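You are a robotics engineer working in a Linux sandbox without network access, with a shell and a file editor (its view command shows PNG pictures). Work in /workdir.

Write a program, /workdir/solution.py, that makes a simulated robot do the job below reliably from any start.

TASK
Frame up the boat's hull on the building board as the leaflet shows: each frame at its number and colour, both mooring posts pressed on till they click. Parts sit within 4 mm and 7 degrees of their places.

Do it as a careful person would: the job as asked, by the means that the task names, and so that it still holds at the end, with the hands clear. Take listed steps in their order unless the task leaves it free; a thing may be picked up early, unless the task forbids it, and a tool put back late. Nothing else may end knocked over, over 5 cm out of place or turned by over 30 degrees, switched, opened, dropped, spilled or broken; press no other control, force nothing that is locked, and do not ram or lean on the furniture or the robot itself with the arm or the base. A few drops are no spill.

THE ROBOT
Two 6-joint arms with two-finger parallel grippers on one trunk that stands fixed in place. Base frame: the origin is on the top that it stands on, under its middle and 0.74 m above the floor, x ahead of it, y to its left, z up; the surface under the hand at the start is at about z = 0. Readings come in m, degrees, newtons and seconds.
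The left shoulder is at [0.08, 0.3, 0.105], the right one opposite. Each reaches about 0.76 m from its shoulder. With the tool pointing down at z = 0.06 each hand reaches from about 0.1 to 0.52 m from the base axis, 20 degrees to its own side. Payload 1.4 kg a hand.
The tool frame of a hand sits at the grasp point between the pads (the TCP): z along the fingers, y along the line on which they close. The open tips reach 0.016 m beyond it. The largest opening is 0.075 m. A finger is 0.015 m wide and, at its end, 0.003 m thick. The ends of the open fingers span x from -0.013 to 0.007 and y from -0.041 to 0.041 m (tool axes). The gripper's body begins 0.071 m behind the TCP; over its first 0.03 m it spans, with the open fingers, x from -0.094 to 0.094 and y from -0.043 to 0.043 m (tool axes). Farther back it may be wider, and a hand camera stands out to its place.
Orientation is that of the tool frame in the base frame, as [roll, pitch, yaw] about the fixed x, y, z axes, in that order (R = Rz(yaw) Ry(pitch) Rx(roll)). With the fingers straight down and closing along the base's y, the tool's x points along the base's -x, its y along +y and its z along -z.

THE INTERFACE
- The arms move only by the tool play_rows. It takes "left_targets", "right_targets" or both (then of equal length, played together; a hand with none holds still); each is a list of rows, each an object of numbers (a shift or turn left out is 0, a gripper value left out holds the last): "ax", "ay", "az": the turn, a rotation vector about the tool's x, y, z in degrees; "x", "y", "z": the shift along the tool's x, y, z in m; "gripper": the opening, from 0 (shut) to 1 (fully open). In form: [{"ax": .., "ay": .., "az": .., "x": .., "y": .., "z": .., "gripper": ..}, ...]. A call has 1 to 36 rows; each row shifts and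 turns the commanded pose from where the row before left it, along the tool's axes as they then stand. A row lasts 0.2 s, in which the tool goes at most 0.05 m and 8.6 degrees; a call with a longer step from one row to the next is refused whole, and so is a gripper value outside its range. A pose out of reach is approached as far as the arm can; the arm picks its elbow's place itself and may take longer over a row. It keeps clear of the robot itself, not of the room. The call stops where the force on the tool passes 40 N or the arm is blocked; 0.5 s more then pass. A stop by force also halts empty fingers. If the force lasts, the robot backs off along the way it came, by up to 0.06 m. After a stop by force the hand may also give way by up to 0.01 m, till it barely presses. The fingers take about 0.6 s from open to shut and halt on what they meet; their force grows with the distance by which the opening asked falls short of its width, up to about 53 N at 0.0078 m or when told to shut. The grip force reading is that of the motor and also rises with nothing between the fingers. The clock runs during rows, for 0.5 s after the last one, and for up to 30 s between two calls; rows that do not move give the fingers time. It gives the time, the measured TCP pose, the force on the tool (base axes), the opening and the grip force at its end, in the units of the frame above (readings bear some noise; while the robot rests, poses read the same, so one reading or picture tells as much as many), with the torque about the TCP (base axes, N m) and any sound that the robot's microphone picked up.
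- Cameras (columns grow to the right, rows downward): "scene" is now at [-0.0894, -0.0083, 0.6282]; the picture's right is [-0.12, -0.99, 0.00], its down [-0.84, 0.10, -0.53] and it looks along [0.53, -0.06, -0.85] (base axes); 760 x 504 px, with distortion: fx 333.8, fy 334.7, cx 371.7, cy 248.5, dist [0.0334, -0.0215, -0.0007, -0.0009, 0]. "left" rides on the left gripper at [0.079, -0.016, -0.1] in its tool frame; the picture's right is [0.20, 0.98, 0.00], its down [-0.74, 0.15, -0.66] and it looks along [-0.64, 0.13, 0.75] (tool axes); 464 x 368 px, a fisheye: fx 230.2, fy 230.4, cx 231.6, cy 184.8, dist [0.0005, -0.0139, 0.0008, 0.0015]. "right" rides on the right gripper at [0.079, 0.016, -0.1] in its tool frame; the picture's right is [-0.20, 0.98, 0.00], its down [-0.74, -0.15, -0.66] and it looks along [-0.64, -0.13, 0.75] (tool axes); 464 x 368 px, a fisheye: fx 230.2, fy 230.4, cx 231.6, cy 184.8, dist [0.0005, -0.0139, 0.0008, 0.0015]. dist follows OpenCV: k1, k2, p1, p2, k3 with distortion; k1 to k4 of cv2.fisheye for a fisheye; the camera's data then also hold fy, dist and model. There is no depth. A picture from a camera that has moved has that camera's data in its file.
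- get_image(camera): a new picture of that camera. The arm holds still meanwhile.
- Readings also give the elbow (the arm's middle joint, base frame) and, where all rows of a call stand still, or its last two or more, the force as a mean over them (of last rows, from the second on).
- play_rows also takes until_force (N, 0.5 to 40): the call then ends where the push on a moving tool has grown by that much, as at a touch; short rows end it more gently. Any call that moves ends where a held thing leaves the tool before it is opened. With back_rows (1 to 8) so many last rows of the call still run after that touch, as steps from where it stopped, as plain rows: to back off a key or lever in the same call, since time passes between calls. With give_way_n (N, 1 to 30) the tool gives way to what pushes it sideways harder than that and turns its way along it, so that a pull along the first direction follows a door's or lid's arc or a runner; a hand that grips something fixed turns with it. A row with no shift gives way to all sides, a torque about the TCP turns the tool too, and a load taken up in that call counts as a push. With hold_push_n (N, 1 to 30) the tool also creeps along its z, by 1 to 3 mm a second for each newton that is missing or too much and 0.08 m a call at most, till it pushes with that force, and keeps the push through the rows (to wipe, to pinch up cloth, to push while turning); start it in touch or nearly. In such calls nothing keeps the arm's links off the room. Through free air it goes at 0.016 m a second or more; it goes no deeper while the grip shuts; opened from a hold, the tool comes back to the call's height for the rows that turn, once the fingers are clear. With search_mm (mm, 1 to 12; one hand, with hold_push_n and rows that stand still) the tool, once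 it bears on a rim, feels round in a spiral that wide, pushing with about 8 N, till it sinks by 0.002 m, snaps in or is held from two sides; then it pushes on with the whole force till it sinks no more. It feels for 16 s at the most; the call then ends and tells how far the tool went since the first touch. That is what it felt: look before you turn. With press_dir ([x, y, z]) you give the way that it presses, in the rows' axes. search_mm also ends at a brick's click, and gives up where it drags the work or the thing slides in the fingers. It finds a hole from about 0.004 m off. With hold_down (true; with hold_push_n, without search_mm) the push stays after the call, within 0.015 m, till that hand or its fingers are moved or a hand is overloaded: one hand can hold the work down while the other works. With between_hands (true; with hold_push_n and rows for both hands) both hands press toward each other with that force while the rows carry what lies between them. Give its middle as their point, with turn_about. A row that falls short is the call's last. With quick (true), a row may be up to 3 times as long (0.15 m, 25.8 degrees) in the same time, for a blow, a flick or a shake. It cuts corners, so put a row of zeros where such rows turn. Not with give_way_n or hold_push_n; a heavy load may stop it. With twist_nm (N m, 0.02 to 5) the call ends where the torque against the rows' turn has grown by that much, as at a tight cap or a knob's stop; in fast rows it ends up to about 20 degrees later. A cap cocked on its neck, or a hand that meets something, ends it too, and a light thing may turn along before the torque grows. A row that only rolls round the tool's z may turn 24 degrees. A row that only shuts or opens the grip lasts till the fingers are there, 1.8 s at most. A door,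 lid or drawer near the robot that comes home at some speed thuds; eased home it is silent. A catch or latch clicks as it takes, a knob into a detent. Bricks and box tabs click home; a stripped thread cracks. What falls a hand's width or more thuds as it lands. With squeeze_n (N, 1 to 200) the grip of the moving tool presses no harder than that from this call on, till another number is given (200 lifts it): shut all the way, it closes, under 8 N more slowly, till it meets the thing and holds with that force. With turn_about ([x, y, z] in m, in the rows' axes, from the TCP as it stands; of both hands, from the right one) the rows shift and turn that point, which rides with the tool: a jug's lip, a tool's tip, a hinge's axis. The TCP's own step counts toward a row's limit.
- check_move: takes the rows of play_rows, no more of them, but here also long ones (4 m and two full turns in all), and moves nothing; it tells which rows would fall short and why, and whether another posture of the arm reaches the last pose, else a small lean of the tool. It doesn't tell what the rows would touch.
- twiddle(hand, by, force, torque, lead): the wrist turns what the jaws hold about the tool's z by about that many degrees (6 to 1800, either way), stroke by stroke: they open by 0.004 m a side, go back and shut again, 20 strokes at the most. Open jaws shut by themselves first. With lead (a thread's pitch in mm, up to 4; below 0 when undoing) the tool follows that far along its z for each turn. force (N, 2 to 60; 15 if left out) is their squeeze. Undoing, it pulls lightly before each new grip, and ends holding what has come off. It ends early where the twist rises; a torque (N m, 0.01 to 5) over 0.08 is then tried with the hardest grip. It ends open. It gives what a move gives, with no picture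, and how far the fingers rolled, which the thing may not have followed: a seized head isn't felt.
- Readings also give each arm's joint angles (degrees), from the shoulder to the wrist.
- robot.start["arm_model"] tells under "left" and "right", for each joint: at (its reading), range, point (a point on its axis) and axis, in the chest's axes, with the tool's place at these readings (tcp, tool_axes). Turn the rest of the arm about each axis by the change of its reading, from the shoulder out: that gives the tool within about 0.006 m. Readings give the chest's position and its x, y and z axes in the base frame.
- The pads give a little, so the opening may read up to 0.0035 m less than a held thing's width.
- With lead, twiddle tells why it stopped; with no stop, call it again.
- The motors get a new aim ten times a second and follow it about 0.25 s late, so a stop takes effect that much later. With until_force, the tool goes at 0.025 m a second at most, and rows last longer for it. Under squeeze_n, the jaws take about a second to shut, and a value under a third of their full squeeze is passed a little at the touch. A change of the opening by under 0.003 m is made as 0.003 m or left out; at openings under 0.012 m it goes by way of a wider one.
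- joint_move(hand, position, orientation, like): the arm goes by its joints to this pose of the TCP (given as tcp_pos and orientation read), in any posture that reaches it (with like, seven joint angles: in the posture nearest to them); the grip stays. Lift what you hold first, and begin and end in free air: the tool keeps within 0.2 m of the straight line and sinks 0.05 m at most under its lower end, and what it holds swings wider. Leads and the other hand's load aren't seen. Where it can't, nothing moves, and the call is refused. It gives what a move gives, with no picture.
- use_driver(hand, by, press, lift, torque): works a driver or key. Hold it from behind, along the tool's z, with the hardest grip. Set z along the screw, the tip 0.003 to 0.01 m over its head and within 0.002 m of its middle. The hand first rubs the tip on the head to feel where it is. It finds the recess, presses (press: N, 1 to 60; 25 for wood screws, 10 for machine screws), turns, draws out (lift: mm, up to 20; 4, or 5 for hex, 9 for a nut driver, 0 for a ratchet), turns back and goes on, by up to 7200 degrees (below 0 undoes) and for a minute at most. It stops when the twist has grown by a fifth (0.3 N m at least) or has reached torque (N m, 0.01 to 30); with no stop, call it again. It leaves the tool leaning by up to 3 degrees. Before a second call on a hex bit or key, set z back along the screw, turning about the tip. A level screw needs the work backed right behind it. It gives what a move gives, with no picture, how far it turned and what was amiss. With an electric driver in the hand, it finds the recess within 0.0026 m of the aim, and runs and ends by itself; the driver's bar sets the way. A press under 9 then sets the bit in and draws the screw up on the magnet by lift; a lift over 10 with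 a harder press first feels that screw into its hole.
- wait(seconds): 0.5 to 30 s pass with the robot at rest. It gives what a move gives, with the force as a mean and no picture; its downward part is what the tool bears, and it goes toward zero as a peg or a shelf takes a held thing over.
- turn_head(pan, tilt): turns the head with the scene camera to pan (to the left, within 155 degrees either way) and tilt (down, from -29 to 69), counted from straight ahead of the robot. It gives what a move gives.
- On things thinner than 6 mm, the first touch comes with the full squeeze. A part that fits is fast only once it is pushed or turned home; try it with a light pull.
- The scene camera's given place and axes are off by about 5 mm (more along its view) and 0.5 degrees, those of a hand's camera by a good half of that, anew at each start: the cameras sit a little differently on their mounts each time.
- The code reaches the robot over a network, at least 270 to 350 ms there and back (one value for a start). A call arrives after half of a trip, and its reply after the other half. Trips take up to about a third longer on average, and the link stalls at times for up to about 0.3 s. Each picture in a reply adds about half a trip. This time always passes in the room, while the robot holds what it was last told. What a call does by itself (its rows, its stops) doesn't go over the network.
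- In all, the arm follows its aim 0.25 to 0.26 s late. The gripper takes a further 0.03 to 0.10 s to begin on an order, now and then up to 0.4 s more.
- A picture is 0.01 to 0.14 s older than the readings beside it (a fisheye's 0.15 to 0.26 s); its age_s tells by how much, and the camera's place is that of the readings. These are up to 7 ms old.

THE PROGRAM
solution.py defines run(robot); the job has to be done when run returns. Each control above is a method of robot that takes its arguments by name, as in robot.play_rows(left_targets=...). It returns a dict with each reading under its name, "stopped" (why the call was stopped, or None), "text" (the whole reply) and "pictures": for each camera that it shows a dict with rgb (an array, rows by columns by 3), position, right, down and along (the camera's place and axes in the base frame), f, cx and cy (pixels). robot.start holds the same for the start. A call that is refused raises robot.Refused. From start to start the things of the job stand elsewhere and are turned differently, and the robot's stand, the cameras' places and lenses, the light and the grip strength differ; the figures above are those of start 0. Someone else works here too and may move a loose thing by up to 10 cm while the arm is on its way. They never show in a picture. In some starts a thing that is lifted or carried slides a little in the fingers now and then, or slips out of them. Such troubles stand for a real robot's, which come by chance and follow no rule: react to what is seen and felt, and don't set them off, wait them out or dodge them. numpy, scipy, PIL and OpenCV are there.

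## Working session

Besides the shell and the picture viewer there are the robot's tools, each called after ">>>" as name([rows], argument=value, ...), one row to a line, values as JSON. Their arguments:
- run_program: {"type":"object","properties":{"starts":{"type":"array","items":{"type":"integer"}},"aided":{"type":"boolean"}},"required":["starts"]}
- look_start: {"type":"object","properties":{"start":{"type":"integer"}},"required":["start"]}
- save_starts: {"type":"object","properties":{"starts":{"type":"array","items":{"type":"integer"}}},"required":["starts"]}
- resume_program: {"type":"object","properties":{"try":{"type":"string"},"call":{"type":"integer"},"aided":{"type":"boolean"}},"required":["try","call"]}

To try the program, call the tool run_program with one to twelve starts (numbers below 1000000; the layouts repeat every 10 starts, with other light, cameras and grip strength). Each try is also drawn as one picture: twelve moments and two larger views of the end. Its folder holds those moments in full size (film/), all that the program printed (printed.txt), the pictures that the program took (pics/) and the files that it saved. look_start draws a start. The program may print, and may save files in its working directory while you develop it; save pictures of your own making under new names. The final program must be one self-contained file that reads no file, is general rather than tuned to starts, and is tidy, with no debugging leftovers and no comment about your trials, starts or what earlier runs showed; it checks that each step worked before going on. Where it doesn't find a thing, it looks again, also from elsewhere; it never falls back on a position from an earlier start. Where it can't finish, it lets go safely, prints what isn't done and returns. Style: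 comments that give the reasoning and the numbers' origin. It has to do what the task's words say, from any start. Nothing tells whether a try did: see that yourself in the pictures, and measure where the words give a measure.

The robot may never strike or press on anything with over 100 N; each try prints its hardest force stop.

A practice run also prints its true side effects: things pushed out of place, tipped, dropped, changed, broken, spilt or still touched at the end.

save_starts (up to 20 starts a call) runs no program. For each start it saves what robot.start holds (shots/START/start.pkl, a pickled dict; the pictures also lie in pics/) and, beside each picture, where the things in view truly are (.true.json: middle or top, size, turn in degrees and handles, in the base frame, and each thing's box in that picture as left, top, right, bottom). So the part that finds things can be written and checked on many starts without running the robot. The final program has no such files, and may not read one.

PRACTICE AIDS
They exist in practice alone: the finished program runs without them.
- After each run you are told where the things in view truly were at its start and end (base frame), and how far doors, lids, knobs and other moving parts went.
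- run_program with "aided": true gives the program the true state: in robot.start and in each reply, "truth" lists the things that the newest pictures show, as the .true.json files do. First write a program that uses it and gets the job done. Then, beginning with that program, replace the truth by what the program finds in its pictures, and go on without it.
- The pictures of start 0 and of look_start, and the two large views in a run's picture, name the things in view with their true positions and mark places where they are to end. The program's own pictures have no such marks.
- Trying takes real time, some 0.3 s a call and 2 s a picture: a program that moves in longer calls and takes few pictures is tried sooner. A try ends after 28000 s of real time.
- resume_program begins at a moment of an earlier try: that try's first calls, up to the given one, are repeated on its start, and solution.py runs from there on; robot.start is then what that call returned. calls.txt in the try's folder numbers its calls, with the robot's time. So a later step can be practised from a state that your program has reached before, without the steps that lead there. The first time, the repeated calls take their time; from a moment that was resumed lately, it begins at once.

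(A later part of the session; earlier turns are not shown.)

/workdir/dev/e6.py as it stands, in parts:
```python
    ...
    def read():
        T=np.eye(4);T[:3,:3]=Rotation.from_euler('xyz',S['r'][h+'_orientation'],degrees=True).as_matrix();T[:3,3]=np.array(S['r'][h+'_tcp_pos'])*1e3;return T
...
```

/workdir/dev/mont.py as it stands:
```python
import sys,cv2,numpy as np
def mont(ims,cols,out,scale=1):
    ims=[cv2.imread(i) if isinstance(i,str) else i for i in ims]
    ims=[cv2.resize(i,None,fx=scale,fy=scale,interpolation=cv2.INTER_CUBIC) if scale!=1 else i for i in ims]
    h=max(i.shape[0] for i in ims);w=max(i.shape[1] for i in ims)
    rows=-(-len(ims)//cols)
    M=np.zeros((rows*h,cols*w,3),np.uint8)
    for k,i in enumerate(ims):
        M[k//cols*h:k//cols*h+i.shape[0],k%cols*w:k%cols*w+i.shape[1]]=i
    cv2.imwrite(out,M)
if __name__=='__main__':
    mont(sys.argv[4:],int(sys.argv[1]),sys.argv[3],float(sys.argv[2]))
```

```bash
cd /workdir && sed -n 1,420p src/i_job.py
```

```text
# ---------------------------------------------------------------- the job

PANS = (0, 25, -25)  # of the head, for a first look and for two more
# Shares of a part's edges that have to show.  A model that has caught on the wrong edges gets up to 0.6;
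# a part that has been seen before needs less, and one that sits in the shade of the boat least.
FIRST_SIGHT, NEXT_SIGHT, LAST_SIGHT = 0.63, 0.55, 0.42
PATIENCE = 800.0  # s for one part: a dozen times what it takes, and enough to pick it up twice


class Job:
    def __init__(self, robot):
        self.robot, self.room = robot, Room()
        self.arms = [Arm(robot, side) for side in ("left", "right")]
        self.arms[0].other, self.arms[1].other = self.arms[::-1]
        self.board = Node(np.eye(4), shape=board_shape())
        self.stand = Node(np.eye(4), shape=stand_shape())
        self.racks = [Node(np.eye(4), shape=rack_shape()) for _ in range(2)]
        self.slots = [Seat(rack, pose(k * RACK_PITCH, 0, 10), 66) for rack in self.racks for k in range(4)]
        self.parts, self.old_clutter, self.heel, self.upset = make_parts(self.board), None, 0.0, False
        self.busy = self.last = self.errand = None  # the latest arm, part and move
        self.steps = [self.parts[first:last] for first, last in ((0, 1), (1, 9), (9, 12), (12, 14), (14, 16), (16, 18))]
        (self.keel,), self.frames, self.beds, self.stringers, self.decks, self.posts = self.steps

    # ---- getting about

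    def park(self, arm, posture=PARKED):
        """Fold the arm and swing it aside; only there does it stretch out, if at all."""
        parked, posture = (joints * [arm.sign, 1, 1, 1, 1, 1] for joints in (PARKED, posture))
        path = []
        if arm.aim[0] * arm.sign < PARKED[0] - 5:
            path = route(self.room, arm, np.append(np.clip(arm.aim[0], -50, 50), PARKED[1:]), arm.opening) + [parked]
        if path or np.abs(arm.aim - posture).max() > 3:
            arm.play(arm.paced(path + [posture], 48))

    def travel(self, arm, goal, opening=None):
        """Go by a safe way to a true tool pose."""
        if not arm.other.held:
            self.park(arm.other)
        self.busy, arm.fix, arm.fresh, arm.lag, arm.glides = arm, np.eye(4), True, np.zeros(6), 0
        arm.note(arm.reply)
        joints = arm.joints_for(goal)
        if leeway(joints) < -6:
            raise Mishap(f"the {arm.side} arm does not reach")
        joints = within_limits(joints)
        if arm.aim[0] * arm.sign > PARKED[0] - 5:
            self.park(arm)
            arm.play(arm.paced([np.append(arm.sign * 50, PARKED[1:])], 48))
        path = route(self.room, arm, joints, max(arm.opening, opening or 0))
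        if not arm.play(arm.paced(path, 32 if arm.held else 42, 1), opening):
            raise Mishap(f"the {arm.side} arm was stopped on its way ({arm.reply['stopped']})")

    def back_off(self, arm):
        """Come up and away from whatever went wrong."""
        arm.lag = np.zeros(6)
        if not arm.held:
            arm.grip(arm.opening + 6)
        goal = shifted(arm.tool.world(), (UP if arm.held else outward(arm.tool.world())) * 50)
        arm.play(arm.paced(within_limits(arm.line(goal, 10)), 10, 1))

    # ---- the overview

    def overview(self, pan):
        for arm in self.arms:
            self.park(arm, OUT_OF_SIGHT)
        self.robot.turn_head(pan=pan, tilt=52)
        picture = self.robot.get_image(camera="scene")["pictures"]["scene"]
        return Search(View(picture, Node(camera_pose(picture))))

    def survey(self, pan):
        """Find the board, the stand and the racks with all that is in them, and the parts on the bare table."""
        search = self.overview(pan)
        score = search.locate(self.board, [self.board], "white", count=10)
        search.claim([self.board])
        self.board.doubt = None  # all else is measured from it
        self.keel.rest_in(Seat(self.stand, pose(-8.5, 0, 8), 24), on_table(1.5, 0.3))
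        for stringer, (x, y) in zip(self.stringers, ((102.9, -39), (96.9, -79))):
            stringer.rest_in(Seat(self.stand, pose(x, y, 18), 15), on_table(2, 0.7))
        bodies = [self.stand, self.keel] + self.stringers
        scores = [score, search.locate(self.stand, bodies, "wood", count=4)]
        search.claim(bodies)
        blank = Shape(self.frames[1].shape.solids[:1])
        for rack in self.racks:
            bodies = [rack] + [Node(slot.local, None, rack, blank) for slot in self.slots[:4]]
            scores.append(search.locate(rack, bodies, "wood", 180, 4))
            search.claim(bodies)
        if min(scores) < 0.48:
            raise Mishap("the board, the stand and the racks are not all to be seen")
        # Which frame is in which slot shows in the coloured patch at its top.
        patch = np.stack(np.meshgrid([-1.0, 1], [-6, -2, 2, 6], [55, 59]), -1).reshape(-1, 3)
        seen = np.array([search.colour_at(apply(slot.world(), patch)) for slot in self.slots])
        misfit = seen - PAINT_LOG[[PAINT_INDEX[colour] for colour in COLOURS]][:, None]
        misfit = (hue_of(misfit) ** 2).sum(-1) + 0.5 * misfit.mean(-1) ** 2
        for frame, slot in zip(self.frames, linear_sum_assignment(misfit)[1]):
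            frame.rest_in(self.slots[slot], [0.4, 1.5, 0.1, 0.5, 2, 0.5])
        self.room.bodies = [self.board, self.stand, *self.racks, self.keel, *self.frames, *self.stringers]
        log("survey", np.round(scores, 2), linear_sum_assignment(misfit)[1] , step_of(self.board.local))
        search = Search(search.view)
        search.claim(self.room.bodies)
        for part in self.decks + self.beds + self.posts:
            self.find_on_table(search, part)
        self.room.set_clutter(search.clutter())
        self.old_clutter = CELLS[search.on_cells(search.strange())]

    def find_on_table(self, search, part):
        """Look for a part that stands upright on the bare table; True if it is found."""
        last, part.parent, part.seat = part.world(), None, None
        score = search.locate(part, [part], part.paint, part.period, 6)
        log("found", part.name, round(score, 2), step_of(part.local)[[0, 1, 5]])
        if score > 0.55:
            part.rest_in(Seat(None, part.local, 15), on_table(2, 3))
            search.claim([part])
            self.room.bodies.append(part)
        else:
            part.local = last
        return score > 0.55

    # ---- finding a part again

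    def seek(self, part):
        """Look for a part that has fallen or been moved, alone or with what bears it; True if it is found."""
        root, fell, hunted = part.chain()[-1], part.fell, []
        known = [part.centre(), apply(part.last_seat.world(), part.middle)] if part.last_seat else []

        def hunt(place):
            hunted.append(place[:2])
            return all(norm(place[:2] - other) > 45 for other in hunted[:-1]) and self.hunt(part, place)

        if (fell or root is self.board) and hunt(known[0]):
            return True
        for pan in PANS:
            search = self.overview(pan)
            if root in (self.stand, *self.racks) and pan == PANS[0] and self.follow(search, root):
                part.rest_in(part.last_seat, part.doubt)
                return True
            self.room.bodies = [body for body in self.room.bodies if body is not part]
            search.claim(self.room.bodies)
            # Found where a close look has just missed it, the part does not stand as the head takes it to.
            if part.paint != "ply" and not fell and self.find_on_table(search, part):
                if not known or norm(part.centre() - known[0]) > 10:
                    self.room.set_clutter(search.clutter())
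                    return True
            news = search.news(LIT_PLY if part.paint == "ply" else PAINT_INDEX[part.paint], self.old_clutter)
            likeliest, *others = search.patches(news, part.radius, 5, 3)
            if any(map(hunt, [*known[:1], likeliest, *known[1:], *others])):
                return True
        part.fell = False  # so that the head's own finds count next time
        return False

    def follow(self, search, root):
        """If the stand or a rack has been moved, find it anew; True if so."""
        family, before, search = self.room.family(root), root.local, Search(search.view)
        search.claim([body for body in self.room.bodies if body not in family])
        staying = search.slide(root, family, 5)[0]
        search.locate(root, family, "wood", 360, 4)
        log("follow", staying, search.slide(root, family, 1)[0], step_of(inv(before) @ root.local))
        if search.slide(root, family, 1)[0] < staying + 0.05:
            root.local = before
            return False
        search.claim(family)
        self.room.set_clutter(search.clutter())
        return True

    def hunt(self, part, place):
        """Look closely round a place for a part that may lie any way; True if it is found."""
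        self.room.bodies = [body for body in self.room.bodies if body is not part]
        part.lose(fell=True)
        last, seats = part.local, [seat for seat in (part.last_seat, *self.vacant(part, part.homes)) if seat]
        for enough in (0.75, 0.66):  # a doubtful find is looked at once more, from nearer by
            place = place * (1 - UP) + 30 * UP
            views = self.views_of(place)
            hunt = views and Hunt(views, part, self.room, place, seats)
            share, place = hunt.best() if hunt else 0, part.centre()
            log("HUNT", part.name, len(views), share, part.centre(), np.arccos(part.local[2, 2].clip(-1, 1)) / DEG)
            if not 0.45 < share < enough:
                break
        if share < enough:
            part.local = last
            return False
        bearer = hunt.bearer()
        local = part.local if bearer is None else inv(bearer.world()) @ part.local
        part.rest_in(Seat(bearer, local, 20 if bearer is None else 66 if part in self.frames else 50), [1.5] * 3 + [2] * 3)
        self.room.bodies.append(part)
        for home in part.homes:
            if part not in self.posts and self.seated(part, home):
                self.leave_in(part, home)
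        return True

    # ---- close looks

    def calibrate(self, arm):
        """Learn where the camera sits from the fingers, and the joints' offsets from the board."""
        seen = 0
        for k, (x, heading, pitch) in enumerate(((-40, 0, 35), (-110, 25, 25), (0, -55, 30))):
            tool = self.board.world() @ pose(arm.sign * x, -25, 110 - 10 * k, az=90) @ pointing(arm.sign * heading, pitch)
            tool = max((shifted(tool, [-back, 0, 0]) for back in range(0, 90, 10)),
                       key=lambda tool: min(leeway(arm.joints_for(tool)), 8))
            self.travel(arm, tool, (75, 45, 20)[k])
            view = arm.picture()
            view.fingers = arm.shells
            if k == 0:
                fit([view], arm.shells, self.room.bodies, [arm.camera])
            view.fingers = arm.hand[:2]
            fit([view], [self.board], self.room.bodies, [arm.tool], tries=8)
            view.fingers = arm.shells
            result = fit([view], [self.board] + arm.shells, self.room.bodies, [arm.tool, arm.camera], 5)
            log("calibrate", arm.side, result.support(self.board), result.support(*arm.shells))
            if result.support(self.board)[0] > 0.6:
                seen += 1
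                arm.learn(result)
                arm.camera.expect(arm.camera.local, result.spread(arm.camera) + np.diag([0.1] * 3 + [0.001] * 3))
            log("   ", arm.error, step_of(inv(arm.mount) @ arm.camera.local))
        if seen < 2:
            raise Mishap(f"the {arm.side} hand does not see the board where the head saw it")

    def look(self, arm):
        if self.keel.done:
            self.keel.expect(self.keel.prior)  # the boat rocks at a touch, and rights itself when it is left alone
        return arm.picture()

    def loose(self, part):
        """The seated parts whose play matters to this one."""
        others = [self.keel] + self.frames * (part not in self.frames) + self.decks
        return [other for other in others if other.done and other is not part]

    def sight(self, arm, part, least=FIRST_SIGHT):
        """Measure a part that is not in this hand; at `least` that share of its edges has to show."""
        root, first = part.chain()[-1], least == FIRST_SIGHT
        family = self.room.family(root)
        level = np.abs(root.local[2, :3]).max() > 0.9999 and not part.seat.air
        # The head's measure is the worse, the farther a thing stands from the board.
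        shift = 5 + norm(part.centre() - self.board.local[:3, 3]) / 100 if first else 1
        yaw = 1 if not first else 6 if root is part else 2.5
        free = [arm.tool, part] + (self.loose(part) if root is self.board else part.chain()[1:])
        view, trials = self.look(arm), []
        start, twins = saved(free), part.twins() if first and (part.tumbled or part in self.beds and part is root) else []
        for sag in (0, 1):  # a stretched arm may hang a centimetre lower than its joints tell
            for twin in [None, *twins]:
                restore(start)
                arm.tool.doubt = arm.tool.doubt + sag * np.diag(np.square([7, 7, 7, 1.5, 1.5, 1.5]))
                if twin is not None:
                    part.expect(twin)
                if root is not self.board:
                    root.expect(root.local, turned_doubt(root.local, on_table(shift, yaw)) if level else [4 if first else 1] * 6)
                result = fit([view], family, self.room.bodies, free, tries=8 if first else 3)
                trials.append((merit(result.sets, free) / max(len(result.which), 1), result, saved(free)))
                log("      sight", part.name, trials[-1][0], result.support(part), result.support(*family), step_of(inv(root.prior) @ root.local), step_of(inv(part.prior) @ part.local))
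            _, result, state = max(trials, key=lambda trial: trial[0])
            (share, count), (whole, _) = result.support(part), result.support(*family)
            if not first or min(share, whole) > 0.75:
                break
        # A fallen part has just been seen from several sides, and often lies on wood of its own colour.
        needed = min(least, 0.47) if part.tumbled and part is not root else least
        shown = share >= needed and whole >= least - 0.1 and count >= 12
        restore(state if shown else start)
        if not shown:
            part.lose(fell=False)
            raise Mishap(f"the {part.name} is not where it was seen")
        arm.learn(result)

    def watch(self, arm, first=False):
        """Measure the held part and, near it, the boat."""
        part, boat, view = arm.held, self.room.family(self.board), self.look(arm)
        result = fit([view], boat + [part], self.room.bodies, [arm.tool, arm.palm] + self.loose(part))
        if self.has_slid(arm, view, *result.support(part)):
            result = fit([view], boat + [part], self.room.bodies, result.free)
        log("      watch", result.support(part), result.support(*boat), "tool", step_of(inv(arm.tool.prior) @ arm.tool.local), "palm", step_of(arm.palm.local))
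        arm.learn(result)
        if first:  # lower down, the boat may hide the part
            arm.palm.expect(arm.palm.local)

    def has_slid(self, arm, view, share, count):
        """If the held part shows clearly better somewhere else between the pads, take it to be there."""
        if share > 0.9 or not count:
            return False
        part = arm.held
        part.parent = slide = Node(np.eye(4), [5, 0.3, 5, 0.5, 7, 0.5], arm.palm)
        better, part.parent = fit([view], [part], self.room.bodies, [slide], tries=6).support(part), arm.palm
        if better[0] < share + 0.06 + 3 / count or better[1] < 0.7 * count:
            return False
        log("SLID", share, count, better, step_of(slide.local))
        part.expect(slide.local @ part.local)
        return True

    def views_of(self, place):
        """Pictures of a place from above and from three sides, by the arm that gets there more easily."""
        def viewpoints(arm):
            ahead = np.arctan2(*(place - arm.foot[:3, 3])[1::-1]) / DEG
            for heading, pitch in ((0, 0), (-70, 20), (0, 40), (70, 20)):
                # 30 mm to the camera's side of the fingers, the place shows clear of them.
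                tools = np.array([pose(*place) @ pointing(ahead + heading * share, pitch + more) @ pose(-30, 0, -back)
                                  for more, share, back in itertools.product((0, 15, 30, 45), (1, 0.6), (105, 140))])
                joints = arm.joints_for(tools)
                good = (leeway(joints) > 4) & (joints[:, 2] > 24) & (self.room.clearance(arm, joints, FULL_OPENING, floor=80) > 12)
                yield from [(k, tools[k]) for k in np.nonzero(good)[0][:1]]

        options = {arm: list(viewpoints(arm)) for arm in self.arms}
        arm = min(self.arms, key=lambda arm: sum(k - 20 for k, _ in options[arm]) - arm.sign * place[1] / 100)
        views = []
        for _, tool in options[arm]:
            self.travel(arm, tool, FULL_OPENING)
            views.append(arm.snapshot())
        return views

    # ---- handling

    def take(self, part, move):
        arm, hold = move.arm, move.hold

        def over(height):
            tool = part.world() @ hold
            # A slot lets a part lean by 4 degrees.  Lifted like that, it jams and takes the rack along; so the pads right it.
            if abs(tool[2, 1]) < 0.14 and part.world()[2, 2] > 0.9 and not part.seat.air:
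                tool = pose(*part.centre(), *np.cross(UP, tool[:3, 1]) * tool[2, 1] / DEG) @ shifted(tool, -part.centre())
            return shifted(tool, outward(tool) * height)

        part.expect(part.local @ move.way)
        self.travel(arm, over(LOOK_HEIGHT), move.width + 2 * OPEN_GAP)
        expected = part.world()
        self.sight(arm, part)
        if norm(turn_of(inv(expected) @ part.world())) > 30:
            return False
        offsets, out = apply(part.world(), part.shape.points) - (over(0) @ TIP)[:3, 3], outward(over(0))
        above = 8 + (offsets @ out)[np.linalg.norm(np.cross(offsets, out), axis=1) < move.width / 2 + 18].max()
        for _ in range(3):
            arm.glide(over(above))
            self.sight(arm, part, NEXT_SIGHT)
            off = (inv(over(above) @ TIP) @ arm.tool.world() @ TIP)[:3, 3]
            log("  over", off)
            if norm(off) < 1.8:
                break
        if not arm.play(arm.line(over(0), 6), until_force=18):
            part.shun(hold)
            raise Mishap(f"the fingers met something on the way to the {part.name}")
        off = step_of(inv(over(0)) @ arm.tool.world())
        arm.grip(0)
        log("closed", arm.opening, "off", off)
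        if not -4 < arm.opening - move.width < 3 or arm.opening < 1.5:
            arm.grip(move.width + 2 * OPEN_GAP - 6)
            part.shun(hold)
            raise Mishap(f"the fingers did not close on the {part.name} as they should")
        if part in self.stringers and part.tumbled and (arm.opening > 7.9) != (move.width > 9):
            # It is 8 mm wide and 10 mm high, which read as 7 and 8.8.
            part.rest_in(Seat(part.seat.bearer, part.twins()[0], part.seat.rise), [1] * 6)
            part.tumbled = False
            raise Mishap(f"the {part.name} lies on its other side")
        # The pads centre the part and square it up; the rest stays as it was seen.
        arm.palm.expect(np.eye(4), [1.2, 0.4, 1.2, 0.8, 1.5, 0.6])
        part.parent, part.tumbled, arm.held = arm.palm, False, part
        part.expect(inv(hold @ pose(off[0], 0, off[2], 0, off[4], 0)))
        rise, part.seat = part.seat.rise, None
        if arm.other.held:
            self.let_go(arm.other, 60)
        if not arm.play(arm.line(pose(z=rise) @ arm.tool.world(), 10)):
            part.lose(fell=True)
            self.let_go(arm, 10)
            raise Mishap(f"the {part.name} did not come free")
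        return True

    def drag(self, part, move):
        """Draw a part out into the open under the ends of the shut fingers."""
        arm, tool, middle = move.arm, part.world() @ move.hold, part.centre()
        way = move.seat.local[:3, 3] - part.world()[:3, 3]

        def over(height):
            return shifted(tool, part.centre() - middle + height * UP)

        self.travel(arm, over(LOOK_HEIGHT), 0)
        self.sight(arm, part)
        arm.glide(over(10))
        self.sight(arm, part, NEXT_SIGHT)
        # The arm gives by about 1.4 mm for a newton, so this presses with some 6 N.
        legs = [(over(-9), 4), (shifted(over(-9), way), 5), (shifted(over(LOOK_HEIGHT), way), 10)]
        part.lose(fell=True)
        part.local = shifted(part.local, way)
        if not all(arm.play(arm.line(goal, pace, 1)) for goal, pace in legs):
            raise Mishap(f"the {part.name} cannot be drawn out")

    def let_go(self, arm, distance):
        arm.held = None
        arm.grip(arm.opening + 2 * RELEASE_GAP + 3)
        arm.play(arm.line(shifted(arm.tool.world(), outward(arm.tool.world()) * distance), 12, 1))

    def line_up(self, arm, part, seat, at, place, play, stroke):
        """Bring the part to hover at `place`; `at` is where the command now puts it.

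        A stroke up and down frees the joints, and they then follow a correction to about 0.4 mm."""
        for _ in range(4):
            off = self.unrocked(part, seat) - place
            if (np.abs(off[:2]) < 0.7 * play)[play > 0].all() and -1.3 < off[2] < 3:
                break
            heights = np.array([0.6, 1, 1, 0.7, 0.45, 0.25, 0.1, 0, 0]) * stroke
            arm.shift((place - at + np.outer(heights, UP)) @ seat.world()[:3, :3].T)
            self.watch(arm)
            at = place + (self.unrocked(part, seat) - place).clip(-4, 4) * [0.8, 0.8, 0.6] * np.append(play > 0, True)
            log("  peck", part.error(seat) - np.append(place, [0, seat.tilt, 0]), self.unrocked(part, seat) - place)
        return at

    def unrocked(self, part, seat):
        """The part's offset from where the seat would be, were the boat not rocked by the touch."""
        if seat.bearer is not self.keel:
            return part.error(seat)[:3]
        resting = self.keel.world() @ pose(ax=self.heel - turn_of(self.keel.local)[0])
        return part.error(Seat(None, resting @ seat.local, 0))[:3]

    def lower(self, arm, part, seat, hunches):
        """Take the part down through its gates; where it catches, lift it and try a little aside."""
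        at, index = part.error(seat)[:3], 0
        for _ in range(10):
            gate = seat.gates[index]
            place = gate.hover(seat.tilt) + hunches[index].best()
            if gate.play.any():
                stroke = min(seat.gates[index - 1].height - 4 - place[2], 10) if index else 10
                at = self.line_up(arm, part, seat, at, place, gate.play, stroke)
                if self.askew(part, seat) > 2.5:
                    return False
            tried = self.unrocked(part, seat)
            if gate.draw:
                passed, at = self.draw_on(arm, part, seat, at, place, gate, hunches[index])
            else:
                raised = max(gate.level(part.error(seat)) - part.error(seat)[2], 0)
```

```bash
cd /workdir && P=runs/037_start109/pics && python3 dev/mont.py 3 1 tmp/a.png $P/590_left.png $P/596_scene.png $P/601_left.png $P/603_left.png $P/605_left.png $(ls $P/*_scene.png | sed -n 2p); ls $P/*_scene.png
```

```text
runs/037_start109/pics/000_scene.png
runs/037_start109/pics/006_scene.png
runs/037_start109/pics/596_scene.png
```

View /workdir/tmp/a.png

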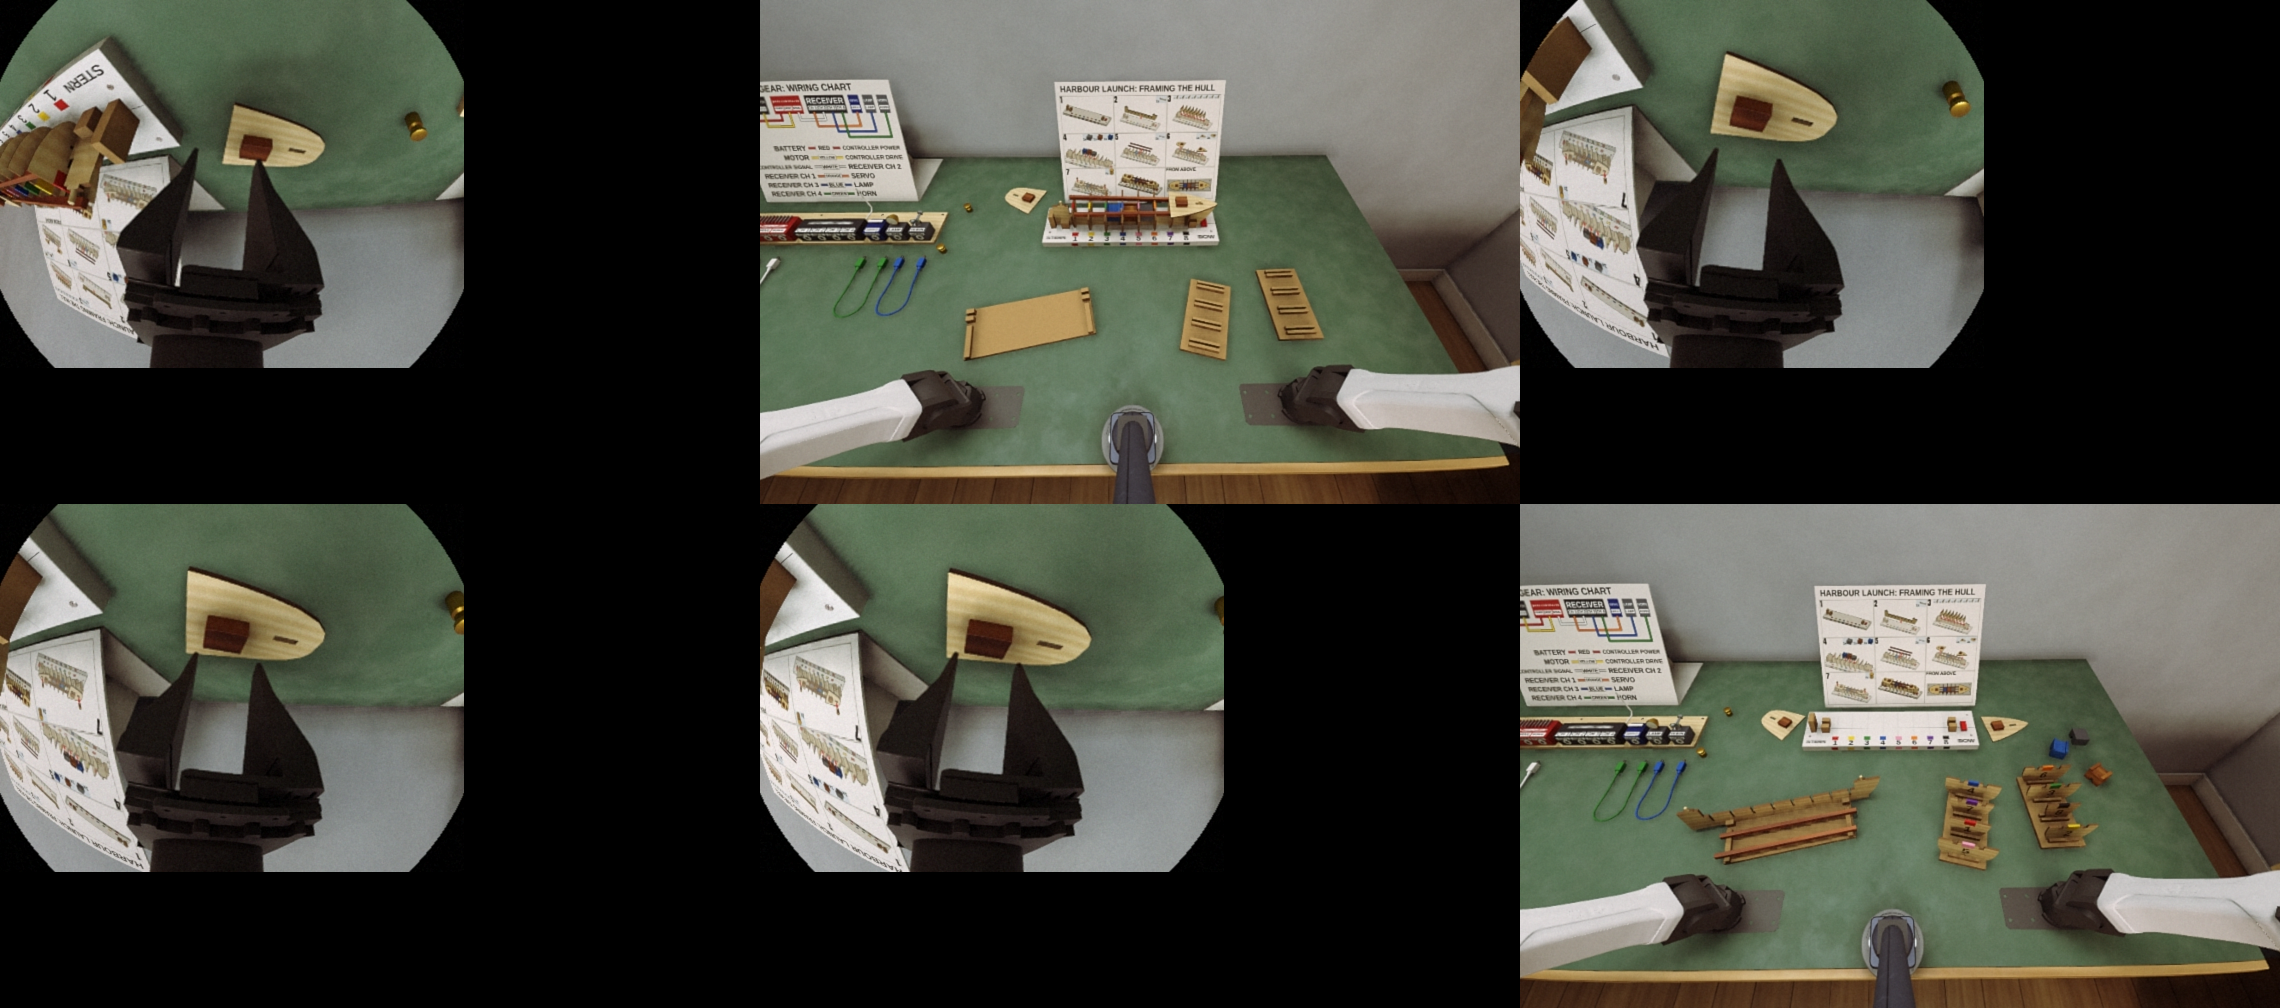

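```bash
cd /workdir && cp solution.py tmp/final_038.py && rm -rf tmp/src_038 && cp -r src tmp/src_038 && python3 - <<'E'
import ast,builtins,collections
src=open('solution.py').read();t=ast.parse(src)
st=collections.Counter();ld=collections.Counter()
for n in ast.walk(t):
    if isinstance(n,ast.Name):(ld if isinstance(n.ctx,ast.Load) else st)[n.id]+=1
    elif isinstance(n,(ast.FunctionDef,ast.ClassDef)):st[n.name]+=1
    elif isinstance(n,ast.arg):st[n.arg]+=1
    elif isinstance(n,ast.alias):st[(n.asname or n.name).split('.')[0]]+=1
    elif isinstance(n,ast.ExceptHandler) and n.name:st[n.name]+=1
    elif isinstance(n,ast.Attribute):(ld if isinstance(n.ctx,ast.Load) else st)['.'+n.attr]+=1
print('undefined',[k for k in ld if k[0]!='.' and k not in st and not hasattr(builtins,k)])
print('unused',[k for k in st if k not in ld and '.'+k not in ld])
E
```

```text
undefined []
unused ['run', '_']
```

>>> run_program(starts=[111,114,116,117,118,110,112,115])

```text
start 111: the program ran to its end; ended at 1179 s after 611 calls; force stops 0; side effects: none; picture: runs/039_start111/film.png
truly, at the start (base frame, m): plywood keel middle [0.351, 0.214, 0.049], turned -77.0 degrees; hull frame middle [0.219, -0.191, 0.04], turned -84.0 degrees; hull frame middle [0.265, -0.186, 0.04], turned -84.0 degrees; hull frame middle [0.311, -0.181, 0.04], turned -84.0 degrees; hull frame middle [0.356, -0.177, 0.04], turned -84.0 degrees; hull frame middle [0.298, -0.351, 0.04], turned -75.0 degrees; hull frame middle [0.343, -0.339, 0.04], turned -75.0 degrees; hull frame middle [0.387, -0.327, 0.04], turned -75.0 degrees; hull frame middle [0.432, -0.315, 0.04], turned -75.0 degrees; motor bed middle [0.233, -0.48, 0.016], turned -94.0 degrees; servo bed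 middle [0.397, -0.485, 0.016], turned -124.0 degrees; ballast saddle middle [0.47, -0.463, 0.012], turned -94.0 degrees; deck stringer middle [0.273, 0.199, 0.023], turned -77.0 degrees; deck stringer middle [0.313, 0.203, 0.023], turned -77.0 degrees; pointed foredeck middle [0.547, -0.333, 0.008], turned -106.0 degrees; rounded afterdeck middle [0.606, 0.319, 0.008], turned -115.0 degrees
truly, at the end (base frame, m): plywood keel middle [0.489, -0.008, 0.059], turned -90.0 degrees; hull frame middle [0.489, -0.02, 0.054], turned -180.0 degrees; hull frame middle [0.489, 0.14, 0.054], turned 0.0 degrees; hull frame middle [0.489, -0.1, 0.054], turned -180.0 degrees; hull frame middle [0.489, 0.02, 0.054], turned -180.0 degrees; hull frame middle [0.489, 0.1, 0.054], turned 0.0 degrees; hull frame middle [0.489, -0.14, 0.054], turned 0.0 degrees; hull frame middle [0.489, 0.06, 0.054], turned 0.0 degrees; hull frame middle [0.489, -0.06, 0.054], turned 0.0 degrees; motor bed middle [0.489, 0.001, 0.062], turned 90.0 degrees; servo bed middle [0.489, 0.041, 0.061], turned -90.0 degrees; ballast saddle middle [0.489, -0.04, 0.058], turned 90.0 degrees; deck stringer middle [0.513, -0.001, 0.079], turned -90.0 degrees; deck stringer middle [0.465, -0.001, 0.079], turned -90.0 degrees; pointed foredeck middle [0.489, -0.153, 0.092], turned -88.0 degrees; rounded afterdeck middle [0.489, 0.145, 0.092], turned -90.0 degrees
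Trouble: the first post is not where it was seen.
The hull is framed up and both posts have clicked.

start 114: the program ran to its end; ended at 1226 s after 600 calls; force stops 0; side effects: none; picture: runs/039_start114/film.png
truly, at the start (base frame, m): plywood keel middle [0.274, 0.208, 0.049], turned -90.0 degrees; hull frame middle [0.182, -0.176, 0.04], turned -96.0 degrees; hull frame middle [0.228, -0.181, 0.04], turned -96.0 degrees; hull frame middle [0.274, -0.186, 0.04], turned -96.0 degrees; hull frame middle [0.32, -0.191, 0.04], turned -96.0 degrees; hull frame middle [0.278, -0.333, 0.04], turned -87.0 degrees; hull frame middle [0.324, -0.331, 0.04], turned -87.0 degrees; hull frame middle [0.369, -0.329, 0.04], turned -87.0 degrees; hull frame middle [0.415, -0.326, 0.04], turned -87.0 degrees; motor bed middle [0.3, -0.508, 0.016], turned -77.0 degrees; servo bed middle [0.356, -0.45, 0.016], turned -111.0 degrees; ballast saddle middle [0.515, -0.454, 0.012], turned -84.0 degrees; deck stringer middle [0.195, 0.211, 0.023], turned -90.0 degrees; deck stringer middle [0.235, 0.205, 0.023], turned -90.0 degrees; pointed foredeck middle [0.614, -0.318, 0.008], turned -91.0 degrees; rounded afterdeck middle [0.493, 0.331, 0.008], turned -125.0 degrees
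truly, at the end (base frame, m): plywood keel middle [0.489, -0.008, 0.059], turned -90.0 degrees; hull frame middle [0.489, -0.02, 0.054], turned 0.0 degrees; hull frame middle [0.489, 0.14, 0.054], turned 0.0 degrees; hull frame middle [0.489, -0.1, 0.054], turned -179.0 degrees; hull frame middle [0.489, 0.02, 0.054], turned 180.0 degrees; hull frame middle [0.489, 0.1, 0.054], turned 0.0 degrees; hull frame middle [0.489, -0.14, 0.054], turned 0.0 degrees; hull frame middle [0.489, 0.06, 0.054], turned 0.0 degrees; hull frame middle [0.489, -0.06, 0.054], turned 0.0 degrees; motor bed middle [0.489, -0.001, 0.062], turned 90.0 degrees; servo bed middle [0.489, 0.041, 0.061], turned 90.0 degrees; ballast saddle middle [0.489, -0.04, 0.058], turned 90.0 degrees; deck stringer middle [0.513, -0.001, 0.079], turned -90.0 degrees; deck stringer middle [0.465, -0.001, 0.079], turned -90.0 degrees; pointed foredeck middle [0.489, -0.153, 0.092], turned -91.0 degrees; rounded afterdeck middle [0.489, 0.145, 0.092], turned -90.0 degrees
The hull is framed up and both posts have clicked.

start 116: the program ran to its end; ended at 1063 s after 524 calls; force stops 0; side effects: none; picture: runs/039_start116/film.png
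truly, at the start (base frame, m): plywood keel middle [0.187, 0.049, 0.049], turned -106.0 degrees; hull frame middle [0.169, -0.256, 0.04], turned -84.0 degrees; hull frame middle [0.215, -0.251, 0.04], turned -84.0 degrees; hull frame middle [0.261, -0.246, 0.04], turned -84.0 degrees; hull frame middle [0.307, -0.242, 0.04], turned -84.0 degrees; hull frame middle [0.193, -0.386, 0.04], turned -97.0 degrees; hull frame middle [0.239, -0.391, 0.04], turned -97.0 degrees; hull frame middle [0.285, -0.397, 0.04], turned -97.0 degrees; hull frame middle [0.33, -0.402, 0.04], turned -97.0 degrees; motor bed middle [0.28, -0.564, 0.016], turned -111.0 degrees; servo bed middle [0.303, -0.506, 0.016], turned -77.0 degrees; ballast saddle middle [0.431, -0.466, 0.012], turned -107.0 degrees; deck stringer middle [0.112, 0.074, 0.023], turned -106.0 degrees; deck stringer middle [0.149, 0.058, 0.023], turned -106.0 degrees; pointed foredeck middle [0.452, -0.361, 0.008], turned -82.0 degrees; rounded afterdeck middle [0.365, 0.261, 0.008], turned -93.0 degrees
truly, at the end (base frame, m): plywood keel middle [0.439, -0.059, 0.059], turned -90.0 degrees; hull frame middle [0.439, -0.07, 0.054], turned 0.0 degrees; hull frame middle [0.439, 0.09, 0.054], turned 0.0 degrees; hull frame middle [0.439, -0.15, 0.054], turned 180.0 degrees; hull frame middle [0.439, -0.031, 0.054], turned -180.0 degrees; hull frame middle [0.439, 0.05, 0.054], turned -2.0 degrees; hull frame middle [0.439, -0.19, 0.054], turned 0.0 degrees; hull frame middle [0.439, 0.01, 0.054], turned 0.0 degrees; hull frame middle [0.439, -0.11, 0.054], turned 0.0 degrees; motor bed middle [0.439, -0.05, 0.062], turned 90.0 degrees; servo bed middle [0.439, -0.01, 0.061], turned 90.0 degrees; ballast saddle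 middle [0.439, -0.09, 0.058], turned 90.0 degrees; deck stringer middle [0.415, -0.049, 0.079], turned -90.0 degrees; deck stringer middle [0.463, -0.05, 0.079], turned -90.0 degrees; pointed foredeck middle [0.439, -0.204, 0.092], turned -91.0 degrees; rounded afterdeck middle [0.439, 0.094, 0.092], turned -89.0 degrees
The hull is framed up and both posts have clicked.

start 117: the program ran to its end; ended at 1096 s after 556 calls; force stops 0; side effects: none; picture: runs/039_start117/film.png
truly, at the start (base frame, m): plywood keel middle [0.289, 0.205, 0.049], turned -100.0 degrees; hull frame middle [0.166, -0.201, 0.04], turned -120.0 degrees; hull frame middle [0.206, -0.224, 0.04], turned -120.0 degrees; hull frame middle [0.246, -0.246, 0.04], turned -120.0 degrees; hull frame middle [0.286, -0.269, 0.04], turned -120.0 degrees; hull frame middle [0.158, -0.41, 0.04], turned -87.0 degrees; hull frame middle [0.204, -0.408, 0.04], turned -87.0 degrees; hull frame middle [0.25, -0.406, 0.04], turned -87.0 degrees; hull frame middle [0.296, -0.404, 0.04], turned -87.0 degrees; motor bed middle [0.146, -0.493, 0.016], turned -82.0 degrees; servo bed middle [0.305, -0.516, 0.016], turned -118.0 degrees; ballast saddle middle [0.44, -0.47, 0.012], turned -101.0 degrees; deck stringer middle [0.212, 0.222, 0.023], turned -100.0 degrees; deck stringer middle [0.25, 0.209, 0.023], turned -100.0 degrees; pointed foredeck middle [0.413, -0.365, 0.008], turned -85.0 degrees; rounded afterdeck middle [0.463, 0.271, 0.008], turned -55.0 degrees
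truly, at the end (base frame, m): plywood keel middle [0.439, -0.058, 0.059], turned -90.0 degrees; hull frame middle [0.439, -0.07, 0.054], turned 0.0 degrees; hull frame middle [0.439, 0.09, 0.054], turned -1.0 degrees; hull frame middle [0.439, -0.15, 0.054], turned -180.0 degrees; hull frame middle [0.439, -0.03, 0.054], turned 180.0 degrees; hull frame middle [0.439, 0.05, 0.054], turned 0.0 degrees; hull frame middle [0.439, -0.19, 0.054], turned -1.0 degrees; hull frame middle [0.439, 0.01, 0.054], turned 0.0 degrees; hull frame middle [0.439, -0.11, 0.054], turned 0.0 degrees; motor bed middle [0.439, -0.05, 0.062], turned 90.0 degrees; servo bed middle [0.439, -0.01, 0.061], turned -90.0 degrees; ballast saddle middle [0.439, -0.09, 0.058], turned 90.0 degrees; deck stringer middle [0.463, -0.052, 0.079], turned -90.0 degrees; deck stringer middle [0.415, -0.051, 0.079], turned -90.0 degrees; pointed foredeck middle [0.439, -0.204, 0.092], turned -91.0 degrees; rounded afterdeck middle [0.439, 0.095, 0.092], turned -90.0 degrees
Trouble: the afterdeck is not where it was seen.
The hull is framed up and both posts have clicked.

start 118: the program ran to its end; ended at 1249 s after 623 calls; force stops 0; side effects: none; picture: runs/039_start118/film.png
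truly, at the start (base frame, m): plywood keel middle [0.297, 0.38, 0.049], turned -81.0 degrees; hull frame middle [0.135, 0.046, 0.04], turned -77.0 degrees; hull frame middle [0.18, 0.056, 0.04], turned -77.0 degrees; hull frame middle [0.224, 0.066, 0.04], turned -77.0 degrees; hull frame middle [0.269, 0.076, 0.04], turned -77.0 degrees; hull frame middle [0.217, -0.182, 0.04], turned -83.0 degrees; hull frame middle [0.263, -0.177, 0.04], turned -83.0 degrees; hull frame middle [0.309, -0.171, 0.04], turned -83.0 degrees; hull frame middle [0.354, -0.166, 0.04], turned -83.0 degrees; motor bed middle [0.212, -0.296, 0.016], turned -102.0 degrees; servo bed middle [0.344, -0.289, 0.016], turned -96.0 degrees; ballast saddle middle [0.426, -0.304, 0.012], turned -62.0 degrees; deck stringer middle [0.219, 0.371, 0.023], turned -81.0 degrees; deck stringer middle [0.259, 0.371, 0.023], turned -81.0 degrees; pointed foredeck middle [0.561, -0.172, 0.008], turned -70.0 degrees; rounded afterdeck middle [0.427, 0.464, 0.008], turned -101.0 degrees
truly, at the end (base frame, m): plywood keel middle [0.439, 0.141, 0.059], turned -90.0 degrees; hull frame middle [0.439, 0.13, 0.054], turned -1.0 degrees; hull frame middle [0.439, 0.29, 0.054], turned 0.0 degrees; hull frame middle [0.439, 0.05, 0.054], turned -1.0 degrees; hull frame middle [0.439, 0.17, 0.054], turned -1.0 degrees; hull frame middle [0.439, 0.25, 0.054], turned 0.0 degrees; hull frame middle [0.439, 0.009, 0.054], turned -180.0 degrees; hull frame middle [0.439, 0.21, 0.054], turned 0.0 degrees; hull frame middle [0.439, 0.09, 0.054], turned -1.0 degrees; motor bed middle [0.439, 0.15, 0.062], turned -90.0 degrees; servo bed middle [0.439, 0.189, 0.061], turned 90.0 degrees; ballast saddle middle [0.439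, 0.11, 0.058], turned -91.0 degrees; deck stringer middle [0.463, 0.149, 0.079], turned -90.0 degrees; deck stringer middle [0.415, 0.149, 0.079], turned -90.0 degrees; pointed foredeck middle [0.439, -0.004, 0.092], turned -91.0 degrees; rounded afterdeck middle [0.439, 0.295, 0.092], turned -90.0 degrees
Trouble: the motor bed is not where it was seen.
The hull is framed up and both posts have clicked.

start 110: the program ran to its end; ended at 1126 s after 591 calls; force stops 0; side effects: none; picture: runs/039_start110/film.png
truly, at the start (base frame, m): plywood keel middle [0.206, 0.085, 0.049], turned -108.0 degrees; hull frame middle [0.181, -0.198, 0.04], turned -116.0 degrees; hull frame middle [0.223, -0.218, 0.04], turned -116.0 degrees; hull frame middle [0.264, -0.238, 0.04], turned -116.0 degrees; hull frame middle [0.306, -0.258, 0.04], turned -116.0 degrees; hull frame middle [0.216, -0.42, 0.04], turned -83.0 degrees; hull frame middle [0.261, -0.414, 0.04], turned -83.0 degrees; hull frame middle [0.307, -0.408, 0.04], turned -83.0 degrees; hull frame middle [0.353, -0.402, 0.04], turned -83.0 degrees; motor bed middle [0.267, -0.535, 0.016], turned -71.0 degrees; servo bed middle [0.419, -0.482, 0.016], turned -74.0 degrees; ballast saddle middle [0.434, -0.553, 0.012], turned -116.0 degrees; deck stringer middle [0.132, 0.113, 0.023], turned -108.0 degrees; deck stringer middle [0.168, 0.095, 0.023], turned -108.0 degrees; pointed foredeck middle [0.55, -0.379, 0.008], turned -99.0 degrees; rounded afterdeck middle [0.341, 0.298, 0.008], turned -83.0 degrees
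truly, at the end (base frame, m): plywood keel middle [0.439, -0.059, 0.059], turned -90.0 degrees; hull frame middle [0.439, -0.071, 0.054], turned 0.0 degrees; hull frame middle [0.439, 0.089, 0.054], turned 0.0 degrees; hull frame middle [0.439, -0.15, 0.054], turned -180.0 degrees; hull frame middle [0.439, -0.031, 0.054], turned 180.0 degrees; hull frame middle [0.439, 0.049, 0.054], turned -1.0 degrees; hull frame middle [0.439, -0.19, 0.054], turned 180.0 degrees; hull frame middle [0.439, 0.009, 0.054], turned 0.0 degrees; hull frame middle [0.439, -0.111, 0.054], turned 0.0 degrees; motor bed middle [0.439, -0.05, 0.062], turned 90.0 degrees; servo bed middle [0.439, -0.01, 0.061], turned 90.0 degrees; ballast saddle middle [0.439, -0.09, 0.058], turned 90.0 degrees; deck stringer middle [0.463, -0.049, 0.079], turned -90.0 degrees; deck stringer middle [0.415, -0.051, 0.079], turned -90.0 degrees; pointed foredeck middle [0.439, -0.204, 0.092], turned -91.0 degrees; rounded afterdeck middle [0.439, 0.094, 0.092], turned -89.0 degrees
Trouble: the frame 8 slipped out of the fingers.
The hull is framed up and both posts have clicked.

start 112: the program ran to its end; ended at 1265 s after 644 calls; force stops 0; side effects: none; picture: runs/039_start112/film.png
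truly, at the start (base frame, m): plywood keel middle [0.356, 0.266, 0.049], turned -100.0 degrees; hull frame middle [0.239, -0.227, 0.04], turned -76.0 degrees; hull frame middle [0.284, -0.217, 0.04], turned -76.0 degrees; hull frame middle [0.328, -0.206, 0.04], turned -76.0 degrees; hull frame middle [0.373, -0.195, 0.04], turned -76.0 degrees; hull frame middle [0.258, -0.358, 0.04], turned -84.0 degrees; hull frame middle [0.304, -0.353, 0.04], turned -84.0 degrees; hull frame middle [0.35, -0.348, 0.04], turned -84.0 degrees; hull frame middle [0.396, -0.343, 0.04], turned -84.0 degrees; motor bed middle [0.27, -0.457, 0.016], turned -94.0 degrees; servo bed middle [0.375, -0.444, 0.016], turned -54.0 degrees; ballast saddle middle [0.449, -0.504, 0.012], turned -119.0 degrees; deck stringer middle [0.279, 0.283, 0.023], turned -100.0 degrees; deck stringer middle [0.318, 0.27, 0.023], turned -100.0 degrees; pointed foredeck middle [0.582, -0.337, 0.008], turned -85.0 degrees; rounded afterdeck middle [0.518, 0.318, 0.008], turned -54.0 degrees
truly, at the end (base frame, m): plywood keel middle [0.489, -0.009, 0.059], turned -90.0 degrees; hull frame middle [0.489, -0.02, 0.054], turned 180.0 degrees; hull frame middle [0.489, 0.14, 0.054], turned 0.0 degrees; hull frame middle [0.489, -0.1, 0.054], turned -180.0 degrees; hull frame middle [0.489, 0.02, 0.054], turned 180.0 degrees; hull frame middle [0.489, 0.1, 0.054], turned 0.0 degrees; hull frame middle [0.489, -0.14, 0.054], turned -3.0 degrees; hull frame middle [0.489, 0.06, 0.054], turned 0.0 degrees; hull frame middle [0.489, -0.06, 0.054], turned 0.0 degrees; motor bed middle [0.489, -0.001, 0.062], turned 89.0 degrees; servo bed middle [0.489, 0.04, 0.061], turned -90.0 degrees; ballast saddle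 middle [0.489, -0.039, 0.058], turned -90.0 degrees; deck stringer middle [0.513, -0.002, 0.079], turned -90.0 degrees; deck stringer middle [0.465, 0.0, 0.079], turned -90.0 degrees; pointed foredeck middle [0.489, -0.154, 0.092], turned -91.0 degrees; rounded afterdeck middle [0.488, 0.145, 0.092], turned -90.0 degrees
Trouble: the second stringer slipped out of the fingers.
The hull is framed up and both posts have clicked.

start 115: the program ran to its end; ended at 1288 s after 695 calls; force stops 0; side effects: none; picture: runs/039_start115/film.png
truly, at the start (base frame, m): plywood keel middle [0.275, 0.215, 0.049], turned -72.0 degrees; hull frame middle [0.173, -0.203, 0.04], turned -83.0 degrees; hull frame middle [0.219, -0.197, 0.04], turned -83.0 degrees; hull frame middle [0.264, -0.191, 0.04], turned -83.0 degrees; hull frame middle [0.31, -0.186, 0.04], turned -83.0 degrees; hull frame middle [0.287, -0.351, 0.04], turned -90.0 degrees; hull frame middle [0.333, -0.351, 0.04], turned -90.0 degrees; hull frame middle [0.379, -0.351, 0.04], turned -90.0 degrees; hull frame middle [0.425, -0.351, 0.04], turned -90.0 degrees; motor bed middle [0.304, -0.443, 0.016], turned -64.0 degrees; servo bed middle [0.428, -0.478, 0.016], turned -88.0 degrees; ballast saddle middle [0.53, -0.437, 0.012], turned -76.0 degrees; deck stringer middle [0.199, 0.193, 0.023], turned -72.0 degrees; deck stringer middle [0.239, 0.2, 0.023], turned -72.0 degrees; pointed foredeck middle [0.613, -0.337, 0.008], turned -82.0 degrees; rounded afterdeck middle [0.586, 0.319, 0.008], turned -99.0 degrees
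truly, at the end (base frame, m): plywood keel middle [0.489, -0.009, 0.059], turned -90.0 degrees; hull frame middle [0.489, -0.021, 0.054], turned -180.0 degrees; hull frame middle [0.489, 0.14, 0.054], turned -1.0 degrees; hull frame middle [0.489, -0.101, 0.054], turned -179.0 degrees; hull frame middle [0.489, 0.019, 0.054], turned -180.0 degrees; hull frame middle [0.489, 0.1, 0.054], turned 0.0 degrees; hull frame middle [0.489, -0.141, 0.054], turned 180.0 degrees; hull frame middle [0.489, 0.06, 0.054], turned 0.0 degrees; hull frame middle [0.489, -0.061, 0.054], turned 0.0 degrees; motor bed middle [0.489, 0.0, 0.062], turned 90.0 degrees; servo bed middle [0.488, 0.041, 0.061], turned -90.0 degrees; ballast saddle middle [0.489, -0.04, 0.058], turned 90.0 degrees; deck stringer middle [0.513, -0.002, 0.079], turned -90.0 degrees; deck stringer middle [0.465, -0.001, 0.079], turned -90.0 degrees; pointed foredeck middle [0.489, -0.154, 0.092], turned -91.0 degrees; rounded afterdeck middle [0.488, 0.144, 0.092], turned -90.0 degrees
Trouble: the servo bed slipped out of the fingers.
The hull is framed up and both posts have clicked.
```

```bash
cd /workdir; ls runs/039_start111 runs/039_start111/film; python3 -c "
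import cv2;print(cv2.imread('runs/039_start111/film.png').shape)"; for s in 110 111 112 114 115 116 117 118; do echo $s $(grep -c -i click runs/039_start$s/calls.txt); done; tail -5 runs/039_start111/calls.txt | cut -c1-300
```

```text
runs/039_start111:
calls.txt
film
film.png
pics
printed.txt
solution.py

runs/039_start111/film:
00_0s.png
01_39s.png
02_92s.png
03_136s.png
04_197s.png
05_271s.png
06_420s.png
07_579s.png
08_717s.png
09_841s.png
10_1038s.png
11_1179s.png
(1000, 1280, 3)
110 0
111 0
112 0
114 0
115 0
116 0
117 0
118 0
607 1170.0 s play_rows
608 1171.4 s play_rows
609 1173.0 s play_rows
610 1173.3 s get_image
611 1179.1 s play_rows
```

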